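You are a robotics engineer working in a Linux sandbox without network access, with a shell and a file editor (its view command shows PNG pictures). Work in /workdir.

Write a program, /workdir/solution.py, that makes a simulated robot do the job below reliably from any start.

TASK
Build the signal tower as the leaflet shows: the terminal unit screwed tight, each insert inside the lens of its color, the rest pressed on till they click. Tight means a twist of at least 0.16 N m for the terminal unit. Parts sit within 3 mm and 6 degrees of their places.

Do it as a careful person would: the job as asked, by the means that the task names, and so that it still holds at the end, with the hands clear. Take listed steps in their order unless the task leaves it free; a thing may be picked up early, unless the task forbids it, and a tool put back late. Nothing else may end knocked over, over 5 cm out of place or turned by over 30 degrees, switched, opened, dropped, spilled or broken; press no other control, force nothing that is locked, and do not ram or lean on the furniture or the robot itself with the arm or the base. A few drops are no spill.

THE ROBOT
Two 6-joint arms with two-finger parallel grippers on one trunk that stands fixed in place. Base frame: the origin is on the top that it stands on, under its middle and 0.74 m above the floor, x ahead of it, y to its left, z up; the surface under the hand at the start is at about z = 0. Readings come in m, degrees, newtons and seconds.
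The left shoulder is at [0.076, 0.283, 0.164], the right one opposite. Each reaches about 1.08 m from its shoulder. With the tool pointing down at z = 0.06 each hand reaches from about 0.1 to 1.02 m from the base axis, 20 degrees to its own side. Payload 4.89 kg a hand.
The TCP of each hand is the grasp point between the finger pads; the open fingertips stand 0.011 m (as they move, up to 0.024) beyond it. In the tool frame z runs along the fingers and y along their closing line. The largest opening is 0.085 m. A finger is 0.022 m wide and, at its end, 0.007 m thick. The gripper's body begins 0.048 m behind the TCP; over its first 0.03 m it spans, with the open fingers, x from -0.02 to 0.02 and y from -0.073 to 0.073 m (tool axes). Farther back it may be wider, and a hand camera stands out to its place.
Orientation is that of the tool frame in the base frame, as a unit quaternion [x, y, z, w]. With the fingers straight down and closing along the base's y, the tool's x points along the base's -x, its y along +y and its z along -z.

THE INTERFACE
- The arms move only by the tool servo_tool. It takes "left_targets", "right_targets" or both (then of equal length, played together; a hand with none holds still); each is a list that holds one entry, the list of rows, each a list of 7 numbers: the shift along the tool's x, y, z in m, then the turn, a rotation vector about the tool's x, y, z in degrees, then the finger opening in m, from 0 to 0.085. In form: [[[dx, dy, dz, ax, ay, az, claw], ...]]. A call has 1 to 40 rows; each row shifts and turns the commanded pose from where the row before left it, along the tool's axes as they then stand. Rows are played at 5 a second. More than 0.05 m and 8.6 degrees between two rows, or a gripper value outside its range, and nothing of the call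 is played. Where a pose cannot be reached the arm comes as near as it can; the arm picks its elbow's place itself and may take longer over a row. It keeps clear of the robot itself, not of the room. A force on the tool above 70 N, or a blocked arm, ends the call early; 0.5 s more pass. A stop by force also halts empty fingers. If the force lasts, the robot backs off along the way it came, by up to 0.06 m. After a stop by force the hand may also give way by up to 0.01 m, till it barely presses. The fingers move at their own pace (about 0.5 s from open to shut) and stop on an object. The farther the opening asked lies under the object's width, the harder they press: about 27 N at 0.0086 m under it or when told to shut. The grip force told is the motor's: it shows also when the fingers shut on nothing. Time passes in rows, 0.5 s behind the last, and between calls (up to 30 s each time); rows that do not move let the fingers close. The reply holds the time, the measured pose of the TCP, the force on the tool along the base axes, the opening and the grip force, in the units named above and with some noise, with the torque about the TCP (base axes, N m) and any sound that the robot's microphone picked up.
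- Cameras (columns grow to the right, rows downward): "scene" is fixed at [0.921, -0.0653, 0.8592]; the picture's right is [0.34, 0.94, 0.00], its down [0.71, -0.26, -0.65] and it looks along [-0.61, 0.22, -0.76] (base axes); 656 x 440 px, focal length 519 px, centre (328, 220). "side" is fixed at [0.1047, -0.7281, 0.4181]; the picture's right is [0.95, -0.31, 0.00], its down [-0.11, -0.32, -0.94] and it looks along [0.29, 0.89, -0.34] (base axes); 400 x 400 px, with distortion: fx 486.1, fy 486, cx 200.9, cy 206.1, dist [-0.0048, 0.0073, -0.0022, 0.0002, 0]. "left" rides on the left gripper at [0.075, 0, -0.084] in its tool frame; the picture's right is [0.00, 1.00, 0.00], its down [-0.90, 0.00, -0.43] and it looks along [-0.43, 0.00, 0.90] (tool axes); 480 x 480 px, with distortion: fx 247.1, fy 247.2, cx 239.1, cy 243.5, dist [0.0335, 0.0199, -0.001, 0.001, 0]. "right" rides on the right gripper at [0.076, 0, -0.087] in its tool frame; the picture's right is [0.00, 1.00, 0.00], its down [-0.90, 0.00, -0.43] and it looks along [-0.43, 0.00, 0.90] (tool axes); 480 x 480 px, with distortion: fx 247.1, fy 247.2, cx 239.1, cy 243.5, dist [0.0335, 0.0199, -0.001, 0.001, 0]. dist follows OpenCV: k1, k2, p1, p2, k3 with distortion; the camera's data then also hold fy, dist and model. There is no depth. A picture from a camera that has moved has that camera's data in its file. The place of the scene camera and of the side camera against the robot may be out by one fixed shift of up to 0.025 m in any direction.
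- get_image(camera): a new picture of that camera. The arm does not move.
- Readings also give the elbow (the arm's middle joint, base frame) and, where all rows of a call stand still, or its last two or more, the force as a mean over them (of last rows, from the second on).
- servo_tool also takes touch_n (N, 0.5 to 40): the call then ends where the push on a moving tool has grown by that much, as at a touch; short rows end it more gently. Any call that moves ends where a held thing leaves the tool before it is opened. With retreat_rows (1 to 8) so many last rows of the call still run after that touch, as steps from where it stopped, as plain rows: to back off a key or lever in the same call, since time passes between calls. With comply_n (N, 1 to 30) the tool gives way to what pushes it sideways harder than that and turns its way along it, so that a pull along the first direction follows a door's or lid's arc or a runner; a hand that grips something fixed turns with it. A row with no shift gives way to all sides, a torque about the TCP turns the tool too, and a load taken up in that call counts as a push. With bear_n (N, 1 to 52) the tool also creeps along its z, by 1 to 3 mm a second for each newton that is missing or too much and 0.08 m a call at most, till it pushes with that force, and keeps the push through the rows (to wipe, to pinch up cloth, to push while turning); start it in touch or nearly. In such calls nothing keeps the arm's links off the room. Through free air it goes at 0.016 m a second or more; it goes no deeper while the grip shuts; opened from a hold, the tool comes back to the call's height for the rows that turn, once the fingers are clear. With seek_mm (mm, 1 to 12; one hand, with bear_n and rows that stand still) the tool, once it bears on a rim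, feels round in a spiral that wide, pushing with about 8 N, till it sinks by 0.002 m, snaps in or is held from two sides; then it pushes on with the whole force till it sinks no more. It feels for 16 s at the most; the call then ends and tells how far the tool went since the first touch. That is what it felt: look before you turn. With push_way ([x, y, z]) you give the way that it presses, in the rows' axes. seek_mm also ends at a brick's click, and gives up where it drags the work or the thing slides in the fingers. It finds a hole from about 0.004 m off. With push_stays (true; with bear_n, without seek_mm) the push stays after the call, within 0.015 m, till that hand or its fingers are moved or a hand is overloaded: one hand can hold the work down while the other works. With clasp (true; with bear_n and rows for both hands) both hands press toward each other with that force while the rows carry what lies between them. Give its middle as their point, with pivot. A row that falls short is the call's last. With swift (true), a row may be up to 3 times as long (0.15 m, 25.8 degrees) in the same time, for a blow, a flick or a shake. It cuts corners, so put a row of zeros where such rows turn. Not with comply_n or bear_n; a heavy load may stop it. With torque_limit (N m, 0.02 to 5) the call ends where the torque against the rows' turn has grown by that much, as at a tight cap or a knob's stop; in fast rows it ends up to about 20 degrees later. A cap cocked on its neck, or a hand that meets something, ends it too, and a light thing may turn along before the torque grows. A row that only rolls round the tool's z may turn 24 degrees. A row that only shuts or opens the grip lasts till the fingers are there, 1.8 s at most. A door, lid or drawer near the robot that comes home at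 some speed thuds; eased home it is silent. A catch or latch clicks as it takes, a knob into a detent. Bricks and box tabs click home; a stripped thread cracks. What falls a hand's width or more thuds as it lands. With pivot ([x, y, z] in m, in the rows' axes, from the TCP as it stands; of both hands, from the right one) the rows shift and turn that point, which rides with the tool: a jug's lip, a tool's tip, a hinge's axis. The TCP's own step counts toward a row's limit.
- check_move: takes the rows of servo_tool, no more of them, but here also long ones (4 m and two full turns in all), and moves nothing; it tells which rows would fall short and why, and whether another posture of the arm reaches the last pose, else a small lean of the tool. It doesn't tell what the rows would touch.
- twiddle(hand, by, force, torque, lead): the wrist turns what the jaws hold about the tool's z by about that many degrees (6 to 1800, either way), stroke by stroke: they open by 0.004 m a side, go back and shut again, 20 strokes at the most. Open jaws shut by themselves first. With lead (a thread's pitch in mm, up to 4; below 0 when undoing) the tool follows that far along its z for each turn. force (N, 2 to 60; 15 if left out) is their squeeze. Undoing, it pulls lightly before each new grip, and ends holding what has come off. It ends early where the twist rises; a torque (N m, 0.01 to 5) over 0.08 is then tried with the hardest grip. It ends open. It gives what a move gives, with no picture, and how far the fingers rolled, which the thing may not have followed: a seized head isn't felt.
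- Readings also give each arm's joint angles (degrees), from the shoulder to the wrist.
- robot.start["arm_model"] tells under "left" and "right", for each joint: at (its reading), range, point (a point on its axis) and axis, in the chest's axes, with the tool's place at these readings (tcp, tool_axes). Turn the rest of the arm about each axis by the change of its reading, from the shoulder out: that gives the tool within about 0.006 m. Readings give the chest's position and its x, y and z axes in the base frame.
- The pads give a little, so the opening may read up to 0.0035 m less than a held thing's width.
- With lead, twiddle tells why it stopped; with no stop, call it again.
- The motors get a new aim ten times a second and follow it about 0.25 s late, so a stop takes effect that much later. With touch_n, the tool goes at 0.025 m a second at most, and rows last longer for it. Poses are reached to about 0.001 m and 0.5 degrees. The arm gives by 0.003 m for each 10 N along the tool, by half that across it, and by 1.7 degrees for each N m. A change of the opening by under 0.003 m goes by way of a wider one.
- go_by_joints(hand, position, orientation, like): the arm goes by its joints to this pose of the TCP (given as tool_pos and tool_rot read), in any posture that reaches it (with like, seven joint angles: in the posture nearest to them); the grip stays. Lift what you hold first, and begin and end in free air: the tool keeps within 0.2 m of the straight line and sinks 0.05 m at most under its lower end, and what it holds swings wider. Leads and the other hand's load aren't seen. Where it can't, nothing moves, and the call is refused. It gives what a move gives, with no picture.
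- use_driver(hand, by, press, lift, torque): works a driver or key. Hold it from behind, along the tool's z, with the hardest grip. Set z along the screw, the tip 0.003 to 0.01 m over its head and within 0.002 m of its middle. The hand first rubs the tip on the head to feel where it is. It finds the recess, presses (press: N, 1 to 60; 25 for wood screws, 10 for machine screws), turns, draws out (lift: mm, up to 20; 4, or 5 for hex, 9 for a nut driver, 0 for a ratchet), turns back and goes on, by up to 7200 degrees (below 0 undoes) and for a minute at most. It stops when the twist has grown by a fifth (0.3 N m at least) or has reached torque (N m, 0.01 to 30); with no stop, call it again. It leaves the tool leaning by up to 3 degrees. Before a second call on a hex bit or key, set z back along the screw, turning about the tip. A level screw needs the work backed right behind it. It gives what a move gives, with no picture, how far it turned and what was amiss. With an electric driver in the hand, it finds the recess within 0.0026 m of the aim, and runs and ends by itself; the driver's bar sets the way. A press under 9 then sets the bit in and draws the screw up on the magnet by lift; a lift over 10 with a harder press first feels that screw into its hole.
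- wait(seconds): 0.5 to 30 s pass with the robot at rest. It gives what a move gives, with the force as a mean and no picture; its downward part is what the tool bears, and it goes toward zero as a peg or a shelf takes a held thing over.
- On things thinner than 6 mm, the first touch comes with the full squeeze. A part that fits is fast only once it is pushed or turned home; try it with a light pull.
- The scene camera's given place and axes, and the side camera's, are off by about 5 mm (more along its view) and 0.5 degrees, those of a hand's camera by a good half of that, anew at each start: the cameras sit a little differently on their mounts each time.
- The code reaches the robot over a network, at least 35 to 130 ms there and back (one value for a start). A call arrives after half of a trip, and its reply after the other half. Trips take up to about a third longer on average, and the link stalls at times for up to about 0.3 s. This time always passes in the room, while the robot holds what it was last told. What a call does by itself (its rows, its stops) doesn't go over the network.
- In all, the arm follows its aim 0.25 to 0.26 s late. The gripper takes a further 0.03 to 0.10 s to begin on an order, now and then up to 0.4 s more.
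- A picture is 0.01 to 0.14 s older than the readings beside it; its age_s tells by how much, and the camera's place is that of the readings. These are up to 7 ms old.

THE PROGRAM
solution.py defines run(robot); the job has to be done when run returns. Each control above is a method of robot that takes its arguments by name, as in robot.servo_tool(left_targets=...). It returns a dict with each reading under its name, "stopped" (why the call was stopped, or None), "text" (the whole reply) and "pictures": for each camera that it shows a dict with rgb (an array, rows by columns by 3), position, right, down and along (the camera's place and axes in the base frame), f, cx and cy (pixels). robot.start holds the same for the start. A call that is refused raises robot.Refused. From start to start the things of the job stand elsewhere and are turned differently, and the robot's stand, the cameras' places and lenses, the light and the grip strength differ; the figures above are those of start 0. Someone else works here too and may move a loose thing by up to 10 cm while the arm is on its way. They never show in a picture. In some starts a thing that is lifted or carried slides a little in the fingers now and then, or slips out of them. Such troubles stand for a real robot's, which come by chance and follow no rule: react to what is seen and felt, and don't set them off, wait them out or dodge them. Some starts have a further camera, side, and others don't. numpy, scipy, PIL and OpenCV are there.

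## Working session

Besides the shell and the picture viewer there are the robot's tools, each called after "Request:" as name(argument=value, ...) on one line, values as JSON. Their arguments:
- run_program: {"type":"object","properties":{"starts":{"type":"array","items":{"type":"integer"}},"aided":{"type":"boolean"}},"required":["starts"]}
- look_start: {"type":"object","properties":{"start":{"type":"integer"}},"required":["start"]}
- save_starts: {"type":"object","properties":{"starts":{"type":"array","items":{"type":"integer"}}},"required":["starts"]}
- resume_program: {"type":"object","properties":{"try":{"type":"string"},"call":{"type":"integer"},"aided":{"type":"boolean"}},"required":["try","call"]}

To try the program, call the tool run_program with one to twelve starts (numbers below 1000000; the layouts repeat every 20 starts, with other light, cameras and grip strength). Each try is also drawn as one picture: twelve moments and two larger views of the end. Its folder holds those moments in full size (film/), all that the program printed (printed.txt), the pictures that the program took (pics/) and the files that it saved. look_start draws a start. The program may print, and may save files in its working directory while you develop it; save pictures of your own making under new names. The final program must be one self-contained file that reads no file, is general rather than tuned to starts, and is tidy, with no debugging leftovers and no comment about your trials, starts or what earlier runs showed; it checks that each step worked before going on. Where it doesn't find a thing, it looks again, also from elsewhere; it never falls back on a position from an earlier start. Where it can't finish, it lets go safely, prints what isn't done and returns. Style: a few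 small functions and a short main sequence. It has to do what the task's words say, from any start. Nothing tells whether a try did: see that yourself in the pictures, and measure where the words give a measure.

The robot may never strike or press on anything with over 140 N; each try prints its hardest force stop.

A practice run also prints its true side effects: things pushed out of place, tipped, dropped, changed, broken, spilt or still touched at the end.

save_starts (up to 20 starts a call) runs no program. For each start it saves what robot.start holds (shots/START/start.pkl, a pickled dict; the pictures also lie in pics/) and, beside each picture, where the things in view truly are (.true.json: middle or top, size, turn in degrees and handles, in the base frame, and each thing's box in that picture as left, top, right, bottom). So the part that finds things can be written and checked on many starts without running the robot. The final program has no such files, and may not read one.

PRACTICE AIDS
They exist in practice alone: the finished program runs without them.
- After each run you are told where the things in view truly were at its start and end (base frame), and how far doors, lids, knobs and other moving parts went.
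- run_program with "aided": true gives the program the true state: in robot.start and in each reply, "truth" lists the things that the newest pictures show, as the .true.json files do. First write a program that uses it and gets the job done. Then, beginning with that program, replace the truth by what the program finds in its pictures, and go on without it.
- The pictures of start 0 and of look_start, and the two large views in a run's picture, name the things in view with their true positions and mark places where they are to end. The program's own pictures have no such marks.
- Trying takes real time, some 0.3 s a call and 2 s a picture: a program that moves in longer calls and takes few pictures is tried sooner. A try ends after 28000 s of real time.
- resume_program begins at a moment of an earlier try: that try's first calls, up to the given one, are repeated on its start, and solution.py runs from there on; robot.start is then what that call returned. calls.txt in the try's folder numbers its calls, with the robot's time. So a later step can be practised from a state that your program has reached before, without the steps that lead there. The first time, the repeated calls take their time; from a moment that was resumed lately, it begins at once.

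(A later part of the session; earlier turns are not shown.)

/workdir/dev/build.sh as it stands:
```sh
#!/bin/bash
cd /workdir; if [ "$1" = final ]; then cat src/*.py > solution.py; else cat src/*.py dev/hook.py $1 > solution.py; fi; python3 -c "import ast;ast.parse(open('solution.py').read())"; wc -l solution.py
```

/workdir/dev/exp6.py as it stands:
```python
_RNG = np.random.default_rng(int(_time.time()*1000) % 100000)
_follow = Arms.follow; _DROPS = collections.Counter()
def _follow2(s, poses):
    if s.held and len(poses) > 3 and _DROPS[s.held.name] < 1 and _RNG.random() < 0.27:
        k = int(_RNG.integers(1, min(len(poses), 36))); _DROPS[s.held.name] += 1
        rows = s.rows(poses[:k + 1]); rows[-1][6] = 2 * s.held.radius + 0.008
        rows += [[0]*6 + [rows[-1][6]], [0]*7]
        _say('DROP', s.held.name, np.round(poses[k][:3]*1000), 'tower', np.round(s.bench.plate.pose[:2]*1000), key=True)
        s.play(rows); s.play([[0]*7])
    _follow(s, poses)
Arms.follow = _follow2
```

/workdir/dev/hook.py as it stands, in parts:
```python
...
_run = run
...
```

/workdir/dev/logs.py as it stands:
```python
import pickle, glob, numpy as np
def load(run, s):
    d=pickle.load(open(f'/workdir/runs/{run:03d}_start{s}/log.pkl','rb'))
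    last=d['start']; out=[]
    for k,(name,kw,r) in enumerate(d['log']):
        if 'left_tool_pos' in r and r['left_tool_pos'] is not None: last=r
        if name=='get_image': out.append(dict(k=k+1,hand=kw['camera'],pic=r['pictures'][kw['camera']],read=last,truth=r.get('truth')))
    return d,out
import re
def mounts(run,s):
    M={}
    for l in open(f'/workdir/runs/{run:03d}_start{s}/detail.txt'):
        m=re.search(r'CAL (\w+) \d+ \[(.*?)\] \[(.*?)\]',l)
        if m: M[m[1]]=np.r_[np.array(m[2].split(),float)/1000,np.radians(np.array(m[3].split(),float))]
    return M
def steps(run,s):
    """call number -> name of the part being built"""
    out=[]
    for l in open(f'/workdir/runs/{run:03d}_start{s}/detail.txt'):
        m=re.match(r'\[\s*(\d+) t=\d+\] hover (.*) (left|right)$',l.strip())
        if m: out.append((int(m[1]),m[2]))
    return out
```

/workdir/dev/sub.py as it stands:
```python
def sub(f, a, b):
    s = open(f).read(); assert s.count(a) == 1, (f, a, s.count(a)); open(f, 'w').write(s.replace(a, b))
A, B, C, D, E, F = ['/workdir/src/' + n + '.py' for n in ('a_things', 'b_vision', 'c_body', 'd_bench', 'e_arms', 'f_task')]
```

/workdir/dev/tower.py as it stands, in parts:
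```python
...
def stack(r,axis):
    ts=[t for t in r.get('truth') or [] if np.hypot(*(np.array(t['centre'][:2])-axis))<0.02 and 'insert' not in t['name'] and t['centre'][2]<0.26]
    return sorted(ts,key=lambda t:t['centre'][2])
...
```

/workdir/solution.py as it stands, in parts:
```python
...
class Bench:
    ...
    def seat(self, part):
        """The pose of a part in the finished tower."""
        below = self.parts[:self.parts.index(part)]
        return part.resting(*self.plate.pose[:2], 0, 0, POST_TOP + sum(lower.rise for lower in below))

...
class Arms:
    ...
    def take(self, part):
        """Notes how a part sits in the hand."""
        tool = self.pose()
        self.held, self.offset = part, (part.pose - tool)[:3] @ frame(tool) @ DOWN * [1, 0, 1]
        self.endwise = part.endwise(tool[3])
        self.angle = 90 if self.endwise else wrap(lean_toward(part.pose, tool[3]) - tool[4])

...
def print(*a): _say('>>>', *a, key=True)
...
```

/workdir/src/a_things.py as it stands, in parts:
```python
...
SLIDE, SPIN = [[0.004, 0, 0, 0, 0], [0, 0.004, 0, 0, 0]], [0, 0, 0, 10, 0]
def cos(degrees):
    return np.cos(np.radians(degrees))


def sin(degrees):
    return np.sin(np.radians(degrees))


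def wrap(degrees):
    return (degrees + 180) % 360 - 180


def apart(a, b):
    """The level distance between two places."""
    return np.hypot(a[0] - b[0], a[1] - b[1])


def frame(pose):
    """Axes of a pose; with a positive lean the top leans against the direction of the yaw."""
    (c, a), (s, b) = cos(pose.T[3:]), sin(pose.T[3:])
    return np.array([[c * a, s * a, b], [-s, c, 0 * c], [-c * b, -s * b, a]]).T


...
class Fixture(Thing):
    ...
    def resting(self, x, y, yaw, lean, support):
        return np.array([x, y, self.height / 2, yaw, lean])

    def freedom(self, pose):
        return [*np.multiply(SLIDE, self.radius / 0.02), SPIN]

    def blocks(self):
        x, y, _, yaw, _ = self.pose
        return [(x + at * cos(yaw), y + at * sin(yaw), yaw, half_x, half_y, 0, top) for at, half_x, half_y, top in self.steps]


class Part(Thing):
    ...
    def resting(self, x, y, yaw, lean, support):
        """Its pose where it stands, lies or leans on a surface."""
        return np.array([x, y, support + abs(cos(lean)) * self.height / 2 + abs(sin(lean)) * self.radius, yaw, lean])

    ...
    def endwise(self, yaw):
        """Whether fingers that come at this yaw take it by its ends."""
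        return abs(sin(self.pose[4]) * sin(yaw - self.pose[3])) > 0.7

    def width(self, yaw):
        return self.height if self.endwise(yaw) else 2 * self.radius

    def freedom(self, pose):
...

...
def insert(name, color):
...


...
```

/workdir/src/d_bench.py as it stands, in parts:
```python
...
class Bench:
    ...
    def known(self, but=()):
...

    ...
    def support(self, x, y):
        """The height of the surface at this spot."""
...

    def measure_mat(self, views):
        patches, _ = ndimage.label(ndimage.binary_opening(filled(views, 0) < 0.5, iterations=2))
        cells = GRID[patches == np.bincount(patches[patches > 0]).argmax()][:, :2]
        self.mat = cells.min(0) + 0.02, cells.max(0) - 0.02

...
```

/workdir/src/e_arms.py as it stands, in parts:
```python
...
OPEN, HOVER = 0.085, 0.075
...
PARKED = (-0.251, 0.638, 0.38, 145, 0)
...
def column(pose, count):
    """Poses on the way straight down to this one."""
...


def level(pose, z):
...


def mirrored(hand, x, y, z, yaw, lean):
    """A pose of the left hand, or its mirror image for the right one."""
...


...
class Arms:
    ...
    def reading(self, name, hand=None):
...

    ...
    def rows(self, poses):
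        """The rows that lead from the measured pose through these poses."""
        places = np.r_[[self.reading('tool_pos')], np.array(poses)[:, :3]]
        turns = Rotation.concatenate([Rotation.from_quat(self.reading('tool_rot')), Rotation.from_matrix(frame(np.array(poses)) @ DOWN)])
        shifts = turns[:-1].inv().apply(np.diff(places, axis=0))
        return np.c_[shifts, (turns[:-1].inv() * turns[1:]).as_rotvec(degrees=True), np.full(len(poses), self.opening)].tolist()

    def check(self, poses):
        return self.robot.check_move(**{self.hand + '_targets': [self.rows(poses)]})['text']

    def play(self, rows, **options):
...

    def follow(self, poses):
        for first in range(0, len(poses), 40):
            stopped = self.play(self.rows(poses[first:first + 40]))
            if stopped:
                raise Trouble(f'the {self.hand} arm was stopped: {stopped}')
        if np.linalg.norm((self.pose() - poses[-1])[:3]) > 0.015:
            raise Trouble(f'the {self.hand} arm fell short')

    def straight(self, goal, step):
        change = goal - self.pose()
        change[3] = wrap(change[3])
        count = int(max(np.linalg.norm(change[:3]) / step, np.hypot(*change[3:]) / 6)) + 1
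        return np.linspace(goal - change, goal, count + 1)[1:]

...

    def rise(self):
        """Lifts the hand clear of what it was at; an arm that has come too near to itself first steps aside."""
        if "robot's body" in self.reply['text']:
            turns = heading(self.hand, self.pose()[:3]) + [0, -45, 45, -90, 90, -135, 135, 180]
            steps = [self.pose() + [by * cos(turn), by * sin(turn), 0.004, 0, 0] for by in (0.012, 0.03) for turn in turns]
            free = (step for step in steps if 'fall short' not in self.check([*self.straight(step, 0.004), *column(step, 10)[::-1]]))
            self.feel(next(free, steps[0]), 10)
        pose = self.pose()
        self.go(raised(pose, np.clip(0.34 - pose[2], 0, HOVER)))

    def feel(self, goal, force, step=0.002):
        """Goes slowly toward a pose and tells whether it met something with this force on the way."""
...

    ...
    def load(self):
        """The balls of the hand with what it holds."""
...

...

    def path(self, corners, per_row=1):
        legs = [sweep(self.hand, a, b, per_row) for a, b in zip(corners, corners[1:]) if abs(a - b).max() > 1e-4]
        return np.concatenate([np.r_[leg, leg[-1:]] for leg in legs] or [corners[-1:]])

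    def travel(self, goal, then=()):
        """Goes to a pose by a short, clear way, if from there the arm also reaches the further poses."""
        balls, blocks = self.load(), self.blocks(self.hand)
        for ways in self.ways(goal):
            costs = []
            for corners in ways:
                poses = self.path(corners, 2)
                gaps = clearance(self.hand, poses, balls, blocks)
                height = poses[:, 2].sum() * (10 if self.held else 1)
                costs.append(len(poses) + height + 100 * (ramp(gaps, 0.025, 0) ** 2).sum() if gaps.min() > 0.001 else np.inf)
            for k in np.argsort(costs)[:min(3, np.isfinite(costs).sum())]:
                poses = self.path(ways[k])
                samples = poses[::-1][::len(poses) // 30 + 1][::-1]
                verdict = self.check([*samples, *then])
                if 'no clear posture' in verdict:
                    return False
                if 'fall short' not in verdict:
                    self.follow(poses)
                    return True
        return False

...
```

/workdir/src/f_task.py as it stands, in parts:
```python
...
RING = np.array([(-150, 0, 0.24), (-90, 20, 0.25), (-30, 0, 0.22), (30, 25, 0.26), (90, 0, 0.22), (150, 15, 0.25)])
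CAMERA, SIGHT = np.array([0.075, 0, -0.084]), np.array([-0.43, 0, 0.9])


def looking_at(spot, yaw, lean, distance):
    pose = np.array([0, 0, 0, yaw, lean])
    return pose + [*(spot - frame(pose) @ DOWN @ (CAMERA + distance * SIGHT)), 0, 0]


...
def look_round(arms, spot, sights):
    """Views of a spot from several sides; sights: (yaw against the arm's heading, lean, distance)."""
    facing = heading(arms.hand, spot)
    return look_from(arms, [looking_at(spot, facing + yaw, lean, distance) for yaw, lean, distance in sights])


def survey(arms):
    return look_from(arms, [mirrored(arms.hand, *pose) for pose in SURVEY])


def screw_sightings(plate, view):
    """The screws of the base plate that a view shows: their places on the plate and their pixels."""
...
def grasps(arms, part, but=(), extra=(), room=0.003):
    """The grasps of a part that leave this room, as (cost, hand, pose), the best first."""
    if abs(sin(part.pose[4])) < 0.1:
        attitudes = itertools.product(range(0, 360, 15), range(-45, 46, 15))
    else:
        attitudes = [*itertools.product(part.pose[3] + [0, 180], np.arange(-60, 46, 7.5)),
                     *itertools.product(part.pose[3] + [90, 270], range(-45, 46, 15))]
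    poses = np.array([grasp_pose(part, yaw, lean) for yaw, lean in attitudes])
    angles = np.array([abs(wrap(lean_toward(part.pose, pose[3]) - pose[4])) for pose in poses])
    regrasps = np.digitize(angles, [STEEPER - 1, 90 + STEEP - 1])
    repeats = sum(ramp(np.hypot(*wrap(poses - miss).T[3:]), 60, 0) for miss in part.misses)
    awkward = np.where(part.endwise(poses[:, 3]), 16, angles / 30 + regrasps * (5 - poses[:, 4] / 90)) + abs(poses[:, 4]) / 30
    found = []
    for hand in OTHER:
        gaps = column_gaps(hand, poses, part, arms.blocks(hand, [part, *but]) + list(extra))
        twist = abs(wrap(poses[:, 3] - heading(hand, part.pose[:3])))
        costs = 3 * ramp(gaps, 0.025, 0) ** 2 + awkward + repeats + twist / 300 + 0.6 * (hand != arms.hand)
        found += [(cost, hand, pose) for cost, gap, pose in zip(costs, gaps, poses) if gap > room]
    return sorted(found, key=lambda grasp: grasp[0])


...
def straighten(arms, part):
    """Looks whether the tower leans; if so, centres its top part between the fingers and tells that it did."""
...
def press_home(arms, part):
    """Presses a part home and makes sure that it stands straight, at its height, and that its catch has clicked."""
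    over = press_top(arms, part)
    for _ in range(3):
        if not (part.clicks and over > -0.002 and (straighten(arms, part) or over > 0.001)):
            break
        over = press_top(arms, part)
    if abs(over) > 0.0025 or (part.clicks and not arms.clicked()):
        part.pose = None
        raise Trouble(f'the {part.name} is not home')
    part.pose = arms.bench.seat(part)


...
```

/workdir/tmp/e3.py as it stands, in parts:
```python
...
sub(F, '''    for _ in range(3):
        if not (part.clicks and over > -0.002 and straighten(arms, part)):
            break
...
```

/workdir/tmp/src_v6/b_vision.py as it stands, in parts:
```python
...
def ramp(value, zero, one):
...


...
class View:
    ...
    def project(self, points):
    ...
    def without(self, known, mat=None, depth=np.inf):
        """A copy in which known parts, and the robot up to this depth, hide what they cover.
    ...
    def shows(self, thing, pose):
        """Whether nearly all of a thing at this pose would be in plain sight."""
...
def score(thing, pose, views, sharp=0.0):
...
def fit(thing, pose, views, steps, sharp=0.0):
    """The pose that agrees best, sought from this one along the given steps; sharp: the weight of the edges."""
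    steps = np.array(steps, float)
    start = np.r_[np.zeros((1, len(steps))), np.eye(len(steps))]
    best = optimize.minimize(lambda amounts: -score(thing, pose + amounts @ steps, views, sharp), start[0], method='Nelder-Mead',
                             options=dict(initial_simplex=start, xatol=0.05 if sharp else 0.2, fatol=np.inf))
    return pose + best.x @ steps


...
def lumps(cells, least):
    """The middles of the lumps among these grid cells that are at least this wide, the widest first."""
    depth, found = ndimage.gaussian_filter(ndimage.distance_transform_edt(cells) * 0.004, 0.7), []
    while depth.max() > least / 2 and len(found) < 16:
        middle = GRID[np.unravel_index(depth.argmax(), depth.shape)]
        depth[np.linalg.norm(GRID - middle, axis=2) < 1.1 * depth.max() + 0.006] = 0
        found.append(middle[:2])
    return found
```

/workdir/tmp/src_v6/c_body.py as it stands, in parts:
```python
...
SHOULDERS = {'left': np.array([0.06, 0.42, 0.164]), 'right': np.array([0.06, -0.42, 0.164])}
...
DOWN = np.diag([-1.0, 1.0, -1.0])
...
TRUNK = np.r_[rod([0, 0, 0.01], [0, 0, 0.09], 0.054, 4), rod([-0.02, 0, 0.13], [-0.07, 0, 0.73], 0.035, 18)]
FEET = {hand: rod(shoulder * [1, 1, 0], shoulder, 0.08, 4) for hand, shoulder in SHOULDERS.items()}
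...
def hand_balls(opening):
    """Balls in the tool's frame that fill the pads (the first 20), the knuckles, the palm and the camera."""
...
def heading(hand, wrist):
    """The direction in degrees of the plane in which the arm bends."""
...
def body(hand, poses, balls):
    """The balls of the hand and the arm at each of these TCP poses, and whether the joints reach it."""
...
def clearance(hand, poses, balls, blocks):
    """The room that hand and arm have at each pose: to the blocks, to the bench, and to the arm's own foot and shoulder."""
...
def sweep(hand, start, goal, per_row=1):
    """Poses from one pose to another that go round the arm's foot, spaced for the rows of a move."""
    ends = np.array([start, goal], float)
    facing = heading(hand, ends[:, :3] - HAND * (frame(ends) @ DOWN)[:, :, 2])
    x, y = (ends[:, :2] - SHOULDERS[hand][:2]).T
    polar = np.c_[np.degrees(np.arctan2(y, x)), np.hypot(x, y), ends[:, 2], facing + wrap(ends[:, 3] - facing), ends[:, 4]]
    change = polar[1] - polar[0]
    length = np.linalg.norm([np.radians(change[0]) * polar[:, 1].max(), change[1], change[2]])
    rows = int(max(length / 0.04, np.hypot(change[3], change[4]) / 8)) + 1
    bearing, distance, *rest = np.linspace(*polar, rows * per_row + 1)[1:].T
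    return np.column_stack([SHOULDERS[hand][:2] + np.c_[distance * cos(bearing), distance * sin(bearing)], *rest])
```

```bash
cd /workdir; cat > tmp/e4.py <<'EOF'
import sys; sys.path.insert(0,'dev')
from sub import *
sub(F, "and (straighten(arms, part) or over > 0.001)):", "and straighten(arms, part)):")
sub(C, '''    bearing, distance, *rest = np.linspace(*polar, rows * per_row + 1)[1:].T
    return np.column_stack([SHOULDERS[hand][:2] + np.c_[distance * cos(bearing), distance * sin(bearing)], *rest])''',
'''    bearing, reach, *rest = np.linspace(*polar, rows * per_row + 1)[1:].T
    return np.column_stack([SHOULDERS[hand][:2] + np.c_[reach * cos(bearing), reach * sin(bearing)], *rest])''')
sub(F, '''def looking_at(spot, yaw, lean, distance):
    pose = np.array([0, 0, 0, yaw, lean])
    return pose + [*(spot - frame(pose) @ DOWN @ (CAMERA + distance * SIGHT)), 0, 0]''',
'''def looking_at(spot, yaw, lean, away):
    """The TCP's pose at which its camera looks at a spot from this far away."""
    pose = np.array([0, 0, 0, yaw, lean])
    return pose + [*(spot - frame(pose) @ DOWN @ (CAMERA + away * SIGHT)), 0, 0]''')
sub(F, "[looking_at(spot, facing + yaw, lean, distance) for yaw, lean, distance in sights]", "[looking_at(spot, facing + yaw, lean, away) for yaw, lean, away in sights]")
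EOF
python3 tmp/e4.py; awk 'length>120 {print FILENAME":"FNR": "$0}' src/*.py; python3 -m pyflakes --version 2>&1 | head -1
```

```text
src/a_things.py:89:         return [(x + at * cos(yaw), y + at * sin(yaw), yaw, half_x, half_y, 0, top) for at, half_x, half_y, top in self.steps]
src/b_vision.py:3: GRID = np.stack(np.meshgrid(np.arange(-0.1, 0.9, 0.004), np.arange(-0.9, 0.9, 0.004), [0.0], indexing='ij'), -1)[:, :, 0]
src/b_vision.py:27:     return np.dstack([0 * mat + 0.5, dark, plain - dark, plain - 0.35 * dark, 0.75 * plain, white, red, amber, green, 1 - mat])
src/b_vision.py:35:     return [(step / np.maximum(cv2.dilate(step, np.ones(size)), 2 * floor)) ** 2 for step, size in zip(steps, ((7, 1), (1, 7)))]
src/b_vision.py:101:             rays = np.dstack([*np.indices(self.usable.shape)[::-1], self.usable * 0 + 1]) @ (self.axes @ np.linalg.inv(self.lens)).T
src/b_vision.py:155:     best = optimize.minimize(lambda amounts: -score(thing, pose + amounts @ steps, views, sharp), start[0], method='Nelder-Mead',
src/b_vision.py:165:     """Over the grid at this height: 1 where all views show something, 0 where they show the mat, nan where none looks."""
src/c_body.py:57:     tool = np.dstack([poses[:, None, :3] + balls[:, :3] @ axes.transpose(0, 2, 1), np.tile(balls[:, 3], (len(poses), 1))])
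src/c_body.py:75:     """The room that hand and arm have at each pose: to the blocks, to the bench, and to the arm's own foot and shoulder."""
src/c_body.py:88:     polar = np.c_[np.degrees(np.arctan2(y, x)), np.hypot(x, y), ends[:, 2], facing + wrap(ends[:, 3] - facing), ends[:, 4]]
src/d_bench.py:46:         return [(self.mat[1][0] + 0.98, 0, 0, 1, 2, 0, 2)] + [block for thing in self.known(but) for block in thing.blocks()]
src/d_bench.py:57:         guesses = [(thing, thing.resting(*spot, *posture, self.support(*spot))) for thing in wanted for posture in thing.postures]
src/d_bench.py:72:                 taken = [block for other in self.known(but=[self.plate, self.stand, *wanted, *self.built[-1:]]) for block in other.blocks()]
src/d_bench.py:81:         rest = [view.without(self.known(but=[part]), depth=np.linalg.norm(view.place - part.pose[:3]) + 0.015) for view in views]
src/e_arms.py:57:         idle = self.balls(other) if hand == self.hand else body(other, mirrored(other, *PARKED)[None], hand_balls(OPEN))[0][0]
src/e_arms.py:59:         return self.bench.blocks(but=[self.held, *but]) + [(x, y, 0, 0, 0, radius, z + radius) for x, y, z, radius in own]
src/e_arms.py:82:         turns = Rotation.concatenate([Rotation.from_quat(self.reading('tool_rot')), Rotation.from_matrix(frame(np.array(poses)) @ DOWN)])
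src/e_arms.py:84:         return np.c_[shifts, (turns[:-1].inv() * turns[1:]).as_rotvec(degrees=True), np.full(len(poses), self.opening)].tolist()
src/e_arms.py:119:             steps = [self.pose() + [by * cos(turn), by * sin(turn), 0.004, 0, 0] for by in (0.012, 0.03) for turn in turns]
src/e_arms.py:120:             free = (step for step in steps if 'fall short' not in self.check([*self.straight(step, 0.004), *column(step, 10)[::-1]]))
src/e_arms.py:142:         return np.r_[hand_balls(2 * self.held.radius), [[*self.offset, np.hypot(self.held.radius, self.held.height / 2)]]]
src/e_arms.py:153:         yield [[start, level(start, max(at[2], start[2])), at, level(goal, max(at[2], goal[2])), goal] for at in detours]
src/e_arms.py:168:                 costs.append(len(poses) + height + 100 * (ramp(gaps, 0.025, 0) ** 2).sum() if gaps.min() > 0.001 else np.inf)
src/f_task.py:48:         sightings = [sighting for view in views if view.shows(plate, plate.pose) for sighting in screw_sightings(plate, view)]
src/f_task.py:58:         return np.r_[np.ravel([view.project(axes @ place + [*x[6:8], 0]) - pixel for view, place, pixel in sightings]), 30 * x[:6]]
src/f_task.py:60:     best = optimize.least_squares(misses, np.r_[np.zeros(6), plate.pose[[0, 1, 3]]], loss='soft_l1', f_scale=0.3, x_scale='jac')
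src/f_task.py:95:         views += survey(arms) if stage in (1, 2) else look_round(arms, spot, [(-100, 0, 0.42), (0, 0, 0.42), (100, 0, 0.42)])
src/f_task.py:135:     awkward = np.where(part.endwise(poses[:, 3]), 16, angles / 30 + regrasps * (5 - poses[:, 4] / 90)) + abs(poses[:, 4]) / 30
src/f_task.py:190:     turn = abs(wrap(poses[:, 3] - heading(arms.hand, poses[:, :3])) - wrap(arms.pose()[3] - heading(arms.hand, arms.pose()[:3])))
src/f_task.py:210:     targets = np.array([part.resting(*spots[k, :2], yaw, lean, 0) for k in np.argsort(costs)[:60] for yaw in range(0, 360, 30)])
python3.13: No module named pyflakes
```

```bash
cd /workdir; cp -r src tmp/src_v7; cat > tmp/e5.py <<'EOF'
import sys; sys.path.insert(0,'dev')
from sub import *
sub(A, "        return [(x + at * cos(yaw), y + at * sin(yaw), yaw, half_x, half_y, 0, top) for at, half_x, half_y, top in self.steps]",
"""        return [(x + at * cos(yaw), y + at * sin(yaw), yaw, half_x, half_y, 0, top)
                for at, half_x, half_y, top in self.steps]""")
sub(A, '''    def width(self, yaw):
''', '''    def width(self, yaw):
        """How wide it is between fingers that come at this yaw."""
''')
sub(A, '''    def freedom(self, pose):
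        return [*SLIDE, SPIN] if''', '''    def freedom(self, pose):
        """The steps along which its pose is fitted: a standing part has no yaw to speak of."""
        return [*SLIDE, SPIN] if''')
sub(A, '''    def blocks(self):
        x, y, z, yaw, lean = self.pose''', '''    def blocks(self):
        """The room that it takes up."""
        x, y, z, yaw, lean = self.pose''')
sub(B, "GRID = np.stack(np.meshgrid(np.arange(-0.1, 0.9, 0.004), np.arange(-0.9, 0.9, 0.004), [0.0], indexing='ij'), -1)[:, :, 0]",
"""CELL = 0.004
GRID = np.array([[(x, y, 0) for y in np.arange(-0.9, 0.9, CELL)] for x in np.arange(-0.1, 0.9, CELL)])""")
sub(B, "    return np.dstack([0 * mat + 0.5, dark, plain - dark, plain - 0.35 * dark, 0.75 * plain, white, red, amber, green, 1 - mat])",
"""    return np.dstack([np.full_like(mat, 0.5), dark, plain - dark, plain - 0.35 * dark, 0.75 * plain, white,
                      red, amber, green, 1 - mat])""")
sub(B, "    return [(step / np.maximum(cv2.dilate(step, np.ones(size)), 2 * floor)) ** 2 for step, size in zip(steps, ((7, 1), (1, 7)))]",
"""    crests = [cv2.dilate(step, np.ones(size)) for step, size in zip(steps, ((7, 1), (1, 7)))]
    return [(step / np.maximum(crest, 2 * floor)) ** 2 for step, crest in zip(steps, crests)]""")
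sub(B, "            rays = np.dstack([*np.indices(self.usable.shape)[::-1], self.usable * 0 + 1]) @ (self.axes @ np.linalg.inv(self.lens)).T",
"""            rows, columns = np.indices(self.usable.shape)
            rays = np.dstack([columns, rows, np.ones_like(rows)]) @ (self.axes @ np.linalg.inv(self.lens)).T""")
sub(B, """    start = np.r_[np.zeros((1, len(steps))), np.eye(len(steps))]
    best = optimize.minimize(lambda amounts: -score(thing, pose + amounts @ steps, views, sharp), start[0], method='Nelder-Mead',
                             options=dict(initial_simplex=start, xatol=0.05 if sharp else 0.2, fatol=np.inf))""",
"""    start = np.r_[np.zeros((1, len(steps))), np.eye(len(steps))]
    options = dict(initial_simplex=start, xatol=0.05 if sharp else 0.2, fatol=np.inf)
    best = optimize.minimize(lambda amounts: -score(thing, pose + amounts @ steps, views, sharp), start[0],
                             method='Nelder-Mead', options=options)""")
sub(B, "Over the grid at this height: 1 where all views show something, 0 where they show the mat, nan where none looks.", "Over the grid at this height: the share of the views that show other than the mat; nan where none looks.")
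sub(B, "ndimage.distance_transform_edt(cells) * 0.004", "ndimage.distance_transform_edt(cells) * CELL")
sub(C, "    tool = np.dstack([poses[:, None, :3] + balls[:, :3] @ axes.transpose(0, 2, 1), np.tile(balls[:, 3], (len(poses), 1))])",
"""    centres = poses[:, None, :3] + balls[:, :3] @ axes.transpose(0, 2, 1)
    tool = np.dstack([centres, np.tile(balls[:, 3], (len(poses), 1))])""")
sub(C, "The room that hand and arm have at each pose: to the blocks, to the bench, and to the arm's own foot and shoulder.", "The room that hand and arm have at each pose: to the blocks, the bench, and the arm's own foot and shoulder.")
sub(C, "    polar = np.c_[np.degrees(np.arctan2(y, x)), np.hypot(x, y), ends[:, 2], facing + wrap(ends[:, 3] - facing), ends[:, 4]]",
"""    yaws = facing + wrap(ends[:, 3] - facing)
    polar = np.c_[np.degrees(np.arctan2(y, x)), np.hypot(x, y), ends[:, 2], yaws, ends[:, 4]]""")
sub(D, "        return [(self.mat[1][0] + 0.98, 0, 0, 1, 2, 0, 2)] + [block for thing in self.known(but) for block in thing.blocks()]",
"""        wall = (self.mat[1][0] + 0.98, 0, 0, 1, 2, 0, 2)
        return [wall] + [block for thing in self.known(but) for block in thing.blocks()]""")
sub(D, "        guesses = [(thing, thing.resting(*spot, *posture, self.support(*spot))) for thing in wanted for posture in thing.postures]",
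"""        floor = self.support(*spot)
        guesses = [(thing, thing.resting(*spot, *posture, floor)) for thing in wanted for posture in thing.postures]""")
sub(D, "                taken = [block for other in self.known(but=[self.plate, self.stand, *wanted, *self.built[-1:]]) for block in other.blocks()]",
"""                others = self.known(but=[self.plate, self.stand, *wanted, *self.built[-1:]])
                taken = [block for other in others for block in other.blocks()]""")
sub(D, "        rest = [view.without(self.known(but=[part]), depth=np.linalg.norm(view.place - part.pose[:3]) + 0.015) for view in views]",
"""        others = self.known(but=[part])
        rest = [view.without(others, depth=np.linalg.norm(view.place - part.pose[:3]) + 0.015) for view in views]""")
sub(D, '''    def measure_mat(self, views):
''', '''    def measure_mat(self, views):
        """Finds two opposite corners of the mat."""
''')
sub(E, """        idle = self.balls(other) if hand == self.hand else body(other, mirrored(other, *PARKED)[None], hand_balls(OPEN))[0][0]
        own = np.r_[TRUNK[::2], FEET[other][-1:], idle[29::2]]
        return self.bench.blocks(but=[self.held, *but]) + [(x, y, 0, 0, 0, radius, z + radius) for x, y, z, radius in own]""",
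"""        parked = body(other, mirrored(other, *PARKED)[None], hand_balls(OPEN))[0][0]
        idle = self.balls(other) if hand == self.hand else parked
        own = np.r_[TRUNK[::2], FEET[other][-1:], idle[29::2]]
        pillars = [(x, y, 0, 0, 0, radius, z + radius) for x, y, z, radius in own]
        return self.bench.blocks(but=[self.held, *but]) + pillars""")
sub(E, """        places = np.r_[[self.reading('tool_pos')], np.array(poses)[:, :3]]
        turns = Rotation.concatenate([Rotation.from_quat(self.reading('tool_rot')), Rotation.from_matrix(frame(np.array(poses)) @ DOWN)])
        shifts = turns[:-1].inv().apply(np.diff(places, axis=0))
        return np.c_[shifts, (turns[:-1].inv() * turns[1:]).as_rotvec(degrees=True), np.full(len(poses), self.opening)].tolist()
""", """        poses = np.array(poses)
        places = np.r_[[self.reading('tool_pos')], poses[:, :3]]
        axes = Rotation.from_matrix([Rotation.from_quat(self.reading('tool_rot')).as_matrix(), *(frame(poses) @ DOWN)])
        shifts = axes[:-1].inv().apply(np.diff(places, axis=0))
        turns = (axes[:-1].inv() * axes[1:]).as_rotvec(degrees=True)
        return np.c_[shifts, turns, np.full(len(poses), self.opening)].tolist()
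""")
sub(E, '''    def check(self, poses):
''', '''    def check(self, poses):
        """What the robot says of a move through these poses."""
''')
sub(E, '''    def follow(self, poses):
''', '''    def follow(self, poses):
        """Moves through these poses and makes sure that the hand has arrived."""
''')
sub(E, '''    def straight(self, goal, step):
''', '''    def straight(self, goal, step):
        """Poses on the straight way to a goal."""
''')
sub(E, '''    def rise(self):
        """Lifts the hand clear of what it was at; an arm that has come too near to itself first steps aside."""
        if "robot's body" in self.reply['text']:
            turns = heading(self.hand, self.pose()[:3]) + [0, -45, 45, -90, 90, -135, 135, 180]
            steps = [self.pose() + [by * cos(turn), by * sin(turn), 0.004, 0, 0] for by in (0.012, 0.03) for turn in turns]
            free = (step for step in steps if 'fall short' not in self.check([*self.straight(step, 0.004), *column(step, 10)[::-1]]))
            self.feel(next(free, steps[0]), 10)
        pose = self.pose()
''', '''    def step_aside(self):
        """Takes a small step to where the hand is free to go up."""
        turns = heading(self.hand, self.pose()[:3]) + [0, -45, 45, -90, 90, -135, 135, 180]
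        steps = [self.pose() + [by * cos(turn), by * sin(turn), 0.004, 0, 0] for by in (0.012, 0.03) for turn in turns]
        ways = ((step, [*self.straight(step, 0.004), *column(step, 10)[::-1]]) for step in steps)
        self.feel(next((step for step, way in ways if 'fall short' not in self.check(way)), steps[0]), 10)

    def rise(self):
        """Lifts the hand clear of what it was at; an arm that has come too near to itself first steps aside."""
        if "robot's body" in self.reply['text']:
            self.step_aside()
        pose = self.pose()
''')
sub(E, "        return np.r_[hand_balls(2 * self.held.radius), [[*self.offset, np.hypot(self.held.radius, self.held.height / 2)]]]",
"""        around = [*self.offset, np.hypot(self.held.radius, self.held.height / 2)]
        return np.r_[hand_balls(2 * self.held.radius), [around]]""")
sub(E, "        yield [[start, level(start, max(at[2], start[2])), at, level(goal, max(at[2], goal[2])), goal] for at in detours]",
"""        yield [[start, level(start, max(at[2], start[2])), at, level(goal, max(at[2], goal[2])), goal]
               for at in detours]""")
sub(E, '''    def path(self, corners, per_row=1):
''', '''    def path(self, corners, per_row=1):
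        """The poses of a way, with a halt at each corner."""
''')
sub(E, '''    def travel(self, goal, then=()):
        """Goes to a pose by a short, clear way, if from there the arm also reaches the further poses."""
        balls, blocks = self.load(), self.blocks(self.hand)
        for ways in self.ways(goal):
            costs = []
            for corners in ways:
                poses = self.path(corners, 2)
                gaps = clearance(self.hand, poses, balls, blocks)
                height = poses[:, 2].sum() * (10 if self.held else 1)
                costs.append(len(poses) + height + 100 * (ramp(gaps, 0.025, 0) ** 2).sum() if gaps.min() > 0.001 else np.inf)
''', '''    def cost(self, corners, balls, blocks):
        """The less, the shorter, lower and clearer a way is; endless if it is blocked."""
        poses = self.path(corners, 2)
        gaps = clearance(self.hand, poses, balls, blocks)
        height = poses[:, 2].sum() * (10 if self.held else 1)
        return len(poses) + height + 100 * (ramp(gaps, 0.025, 0) ** 2).sum() if gaps.min() > 0.001 else np.inf

    def travel(self, goal, then=()):
        """Goes to a pose by a short, clear way, if from there the arm also reaches the further poses."""
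        balls, blocks = self.load(), self.blocks(self.hand)
        for ways in self.ways(goal):
            costs = [self.cost(corners, balls, blocks) for corners in ways]
''')
sub(F, "        sightings = [sighting for view in views if view.shows(plate, plate.pose) for sighting in screw_sightings(plate, view)]",
"""        plain = [view for view in views if view.shows(plate, plate.pose)]
        sightings = [sighting for view in plain for sighting in screw_sightings(plate, view)]""")
sub(F, """        return np.r_[np.ravel([view.project(axes @ place + [*x[6:8], 0]) - pixel for view, place, pixel in sightings]), 30 * x[:6]]

    best = optimize.least_squares(misses, np.r_[np.zeros(6), plate.pose[[0, 1, 3]]], loss='soft_l1', f_scale=0.3, x_scale='jac')
""", """        pixels_off = [view.project(axes @ place + [*x[6:8], 0]) - pixel for view, place, pixel in sightings]
        return np.r_[np.ravel(pixels_off), 30 * x[:6]]

    guess = np.r_[np.zeros(6), plate.pose[[0, 1, 3]]]
    best = optimize.least_squares(misses, guess, loss='soft_l1', f_scale=0.3, x_scale='jac')
""")
sub(F, "        views += survey(arms) if stage in (1, 2) else look_round(arms, spot, [(-100, 0, 0.42), (0, 0, 0.42), (100, 0, 0.42)])",
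"        views += survey(arms) if stage in (1, 2) else look_round(arms, spot, FROM_HIGH_UP)")
sub(F, "CAMERA, SIGHT = np", "FROM_HIGH_UP = [(-100, 0, 0.42), (0, 0, 0.42), (100, 0, 0.42)]\nCAMERA, SIGHT = np")
sub(F, '''def survey(arms):
''', '''def survey(arms):
    """Views of the whole bench."""
''')
sub(F, "    awkward = np.where(part.endwise(poses[:, 3]), 16, angles / 30 + regrasps * (5 - poses[:, 4] / 90)) + abs(poses[:, 4]) / 30",
"""    yaws, leans = poses.T[3:]
    awkward = np.where(part.endwise(yaws), 16, angles / 30 + regrasps * (5 - leans / 90)) + abs(leans) / 30""")
sub(F, "twist = abs(wrap(poses[:, 3] - heading(hand, part.pose[:3])))", "twist = abs(wrap(yaws - heading(hand, part.pose[:3])))")
sub(F, "    turn = abs(wrap(poses[:, 3] - heading(arms.hand, poses[:, :3])) - wrap(arms.pose()[3] - heading(arms.hand, arms.pose()[:3])))\n    costs = 3 * ramp(gaps, 0.04, 0) ** 2 + turn / 200 + np.linalg.norm((poses - arms.pose())[:, :2], axis=1)",
"""    now = arms.pose()
    turn = abs(wrap(poses[:, 3] - heading(arms.hand, poses[:, :3])) - wrap(now[3] - heading(arms.hand, now[:3])))
    costs = 3 * ramp(gaps, 0.04, 0) ** 2 + turn / 200 + apart(poses.T, now)""")
sub(F, "    targets = np.array([part.resting(*spots[k, :2], yaw, lean, 0) for k in np.argsort(costs)[:60] for yaw in range(0, 360, 30)])",
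"""    spots = spots[np.argsort(costs)[:60]]
    targets = np.array([part.resting(x, y, yaw, lean, 0) for x, y, _ in spots for yaw in range(0, 360, 30)])""")
EOF
python3 tmp/e5.py; awk 'length>120 {print FILENAME":"FNR": "$0}' src/*.py; dev/build.sh final; cat tmp/g1.py | head -50
```

```text
1177 solution.py
import sys; sys.path.insert(0,'dev')
from mod import *; from logs import *
class R: pass
def fake(run,s,k=-1):
    d,P=load(run,s); r=R(); r.start=[x[2] for x in d['log'][:k] if 'left_tool_pos' in x[2] and x[2]['left_tool_pos'] is not None][-1]
    b=Bench(); a=Arms(r,b); b.mat=(np.array([-0.05,-0.6]),np.array([0.75,0.6])); return a,b
if __name__=='__main__':
    a,b=fake(24,17,205); a.hand='left'
    b.leaflet.pose=np.array([0.652,0.291,0.133,-4,0]); b.plate.pose=np.array([0.31,0.05,0.022,0,0]); b.stand.pose=np.array([0.38,0.34,0.006,0,0])
    for p in b.parts[:3]: p.pose=b.seat(p); b.built.append(p)
    ins,lens=b.parts[3:5]; ins.pose=np.array([0.2166,0.2791,0.0095,65,90]); lens.pose=np.array([0.2505,0.229,0.0265,122,90])
    print([(round(c,1),h,p[3:].tolist()) for c,h,p in grasps(a,ins)])
    print([(round(c,1),h,p[3:].tolist()) for c,h,p in grasps(a,lens)])
    lens.pose=None
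    print([(round(c,1),h,p[3:].tolist()) for c,h,p in grasps(a,ins)])
```

```bash
cd /workdir; cat > tmp/diff1.py <<'EOF'
import sys, glob, pickle, numpy as np
sys.path.insert(0,'dev')
from logs import load
def mod(d):
    g={}; exec(''.join(open(f).read() for f in sorted(glob.glob(d+'/*.py'))), g); return g
d,P=load(38,217)
class R:
    Refused=KeyError
    def __init__(s,start): s.start=start; s.calls=[]
    def check_move(s,**k): s.calls.append(k); return dict(text='every row')
    def servo_tool(s,**k): s.calls.append(k); return dict(s.start,stopped=None)
outs=[]
for g in (mod('tmp/src_v7'),mod('src')):
    o=[]
    e=P[30]; r=R(e['read']); b=g['Bench'](); a=g['Arms'](r,b); a.hand=e['hand']; b.mat=(np.array([-0.05,-0.6]),np.array([0.75,0.6]))
    b.leaflet.pose=np.array([0.652,0.291,0.133,-4,0]); b.plate.pose=np.array([0.31,0.05,0.022,0,0]); b.stand.pose=np.array([0.38,0.34,0.006,0,0])
    for p in b.parts[:3]: p.pose=b.seat(p); b.built.append(p)
    ins,lens=b.parts[3:5]; ins.pose=np.array([0.2166,0.2791,0.0095,65,90]); lens.pose=np.array([0.2505,0.129,0.0255,0,0])
    o+=[g['GRID'], np.array([[c,*p] for c,h,p in g['grasps'](a,ins)]), np.array([[c,*p] for c,h,p in g['grasps'](a,lens)])]
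    v=g['View'](e['pic'],np.zeros(6),g['TRUNK']); w=v.without(b.known(),b.mat)
    o+=[v.evidence,*v.edges,w.evidence,w.usable,g['fit_finely'](b.plate,b.plate.pose,[v],b.plate.freedom(0))]
    for f in (lambda: a.travel(np.array([0.3,-0.3,0.2,40,10.])), lambda: a.take(lens) or g['set_down'](a), lambda: g['carry'](a,[b.seat(lens)+[0,0,0,y,0] for y in range(0,360,15)])):
        r.calls.clear(); lens.pose=np.array([*a.pose()[:2],a.pose()[2]-0.01,0,0]); a.take(lens)
        try: f()
        except g['Trouble'] as t: pass
        o+=[np.array(list(c.values())[0][0]) for c in r.calls]
    outs.append(o)
print(len(outs[0]),len(outs[1]),[float(abs(x.astype(float)-y.astype(float)).max()) for x,y in zip(*outs)])
EOF
python3 tmp/diff1.py; python3 -c "
import time; t=time.time(); exec(open('solution.py').read()); print(time.time()-t)"
```

```text
15 15 [0.0, 0.0, 0.0, 0.0, 0.0, 0.0, 0.0, 0.0, 0.0, 2.7755575615628914e-17, 2.7755575615628914e-17, 6.3629657098829284e-15, 6.3629657098829284e-15, 7.105427357601002e-15, 7.105427357601002e-15]
0.8510100841522217
```

```bash
cd /workdir; cat dev/exp6.py > dev/exp6b.py; cat >> dev/exp6b.py <<'EOF'
def _experiment(robot):
    _run(robot)
    _KEY[:] = [f"{sum('DROP' in k for k in _KEY)} drops, {sum('again' in k for k in _KEY)} retries"] + _KEY[-2:]
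EOF
dev/build.sh dev/exp6b.py
```

```text
1289 solution.py
```

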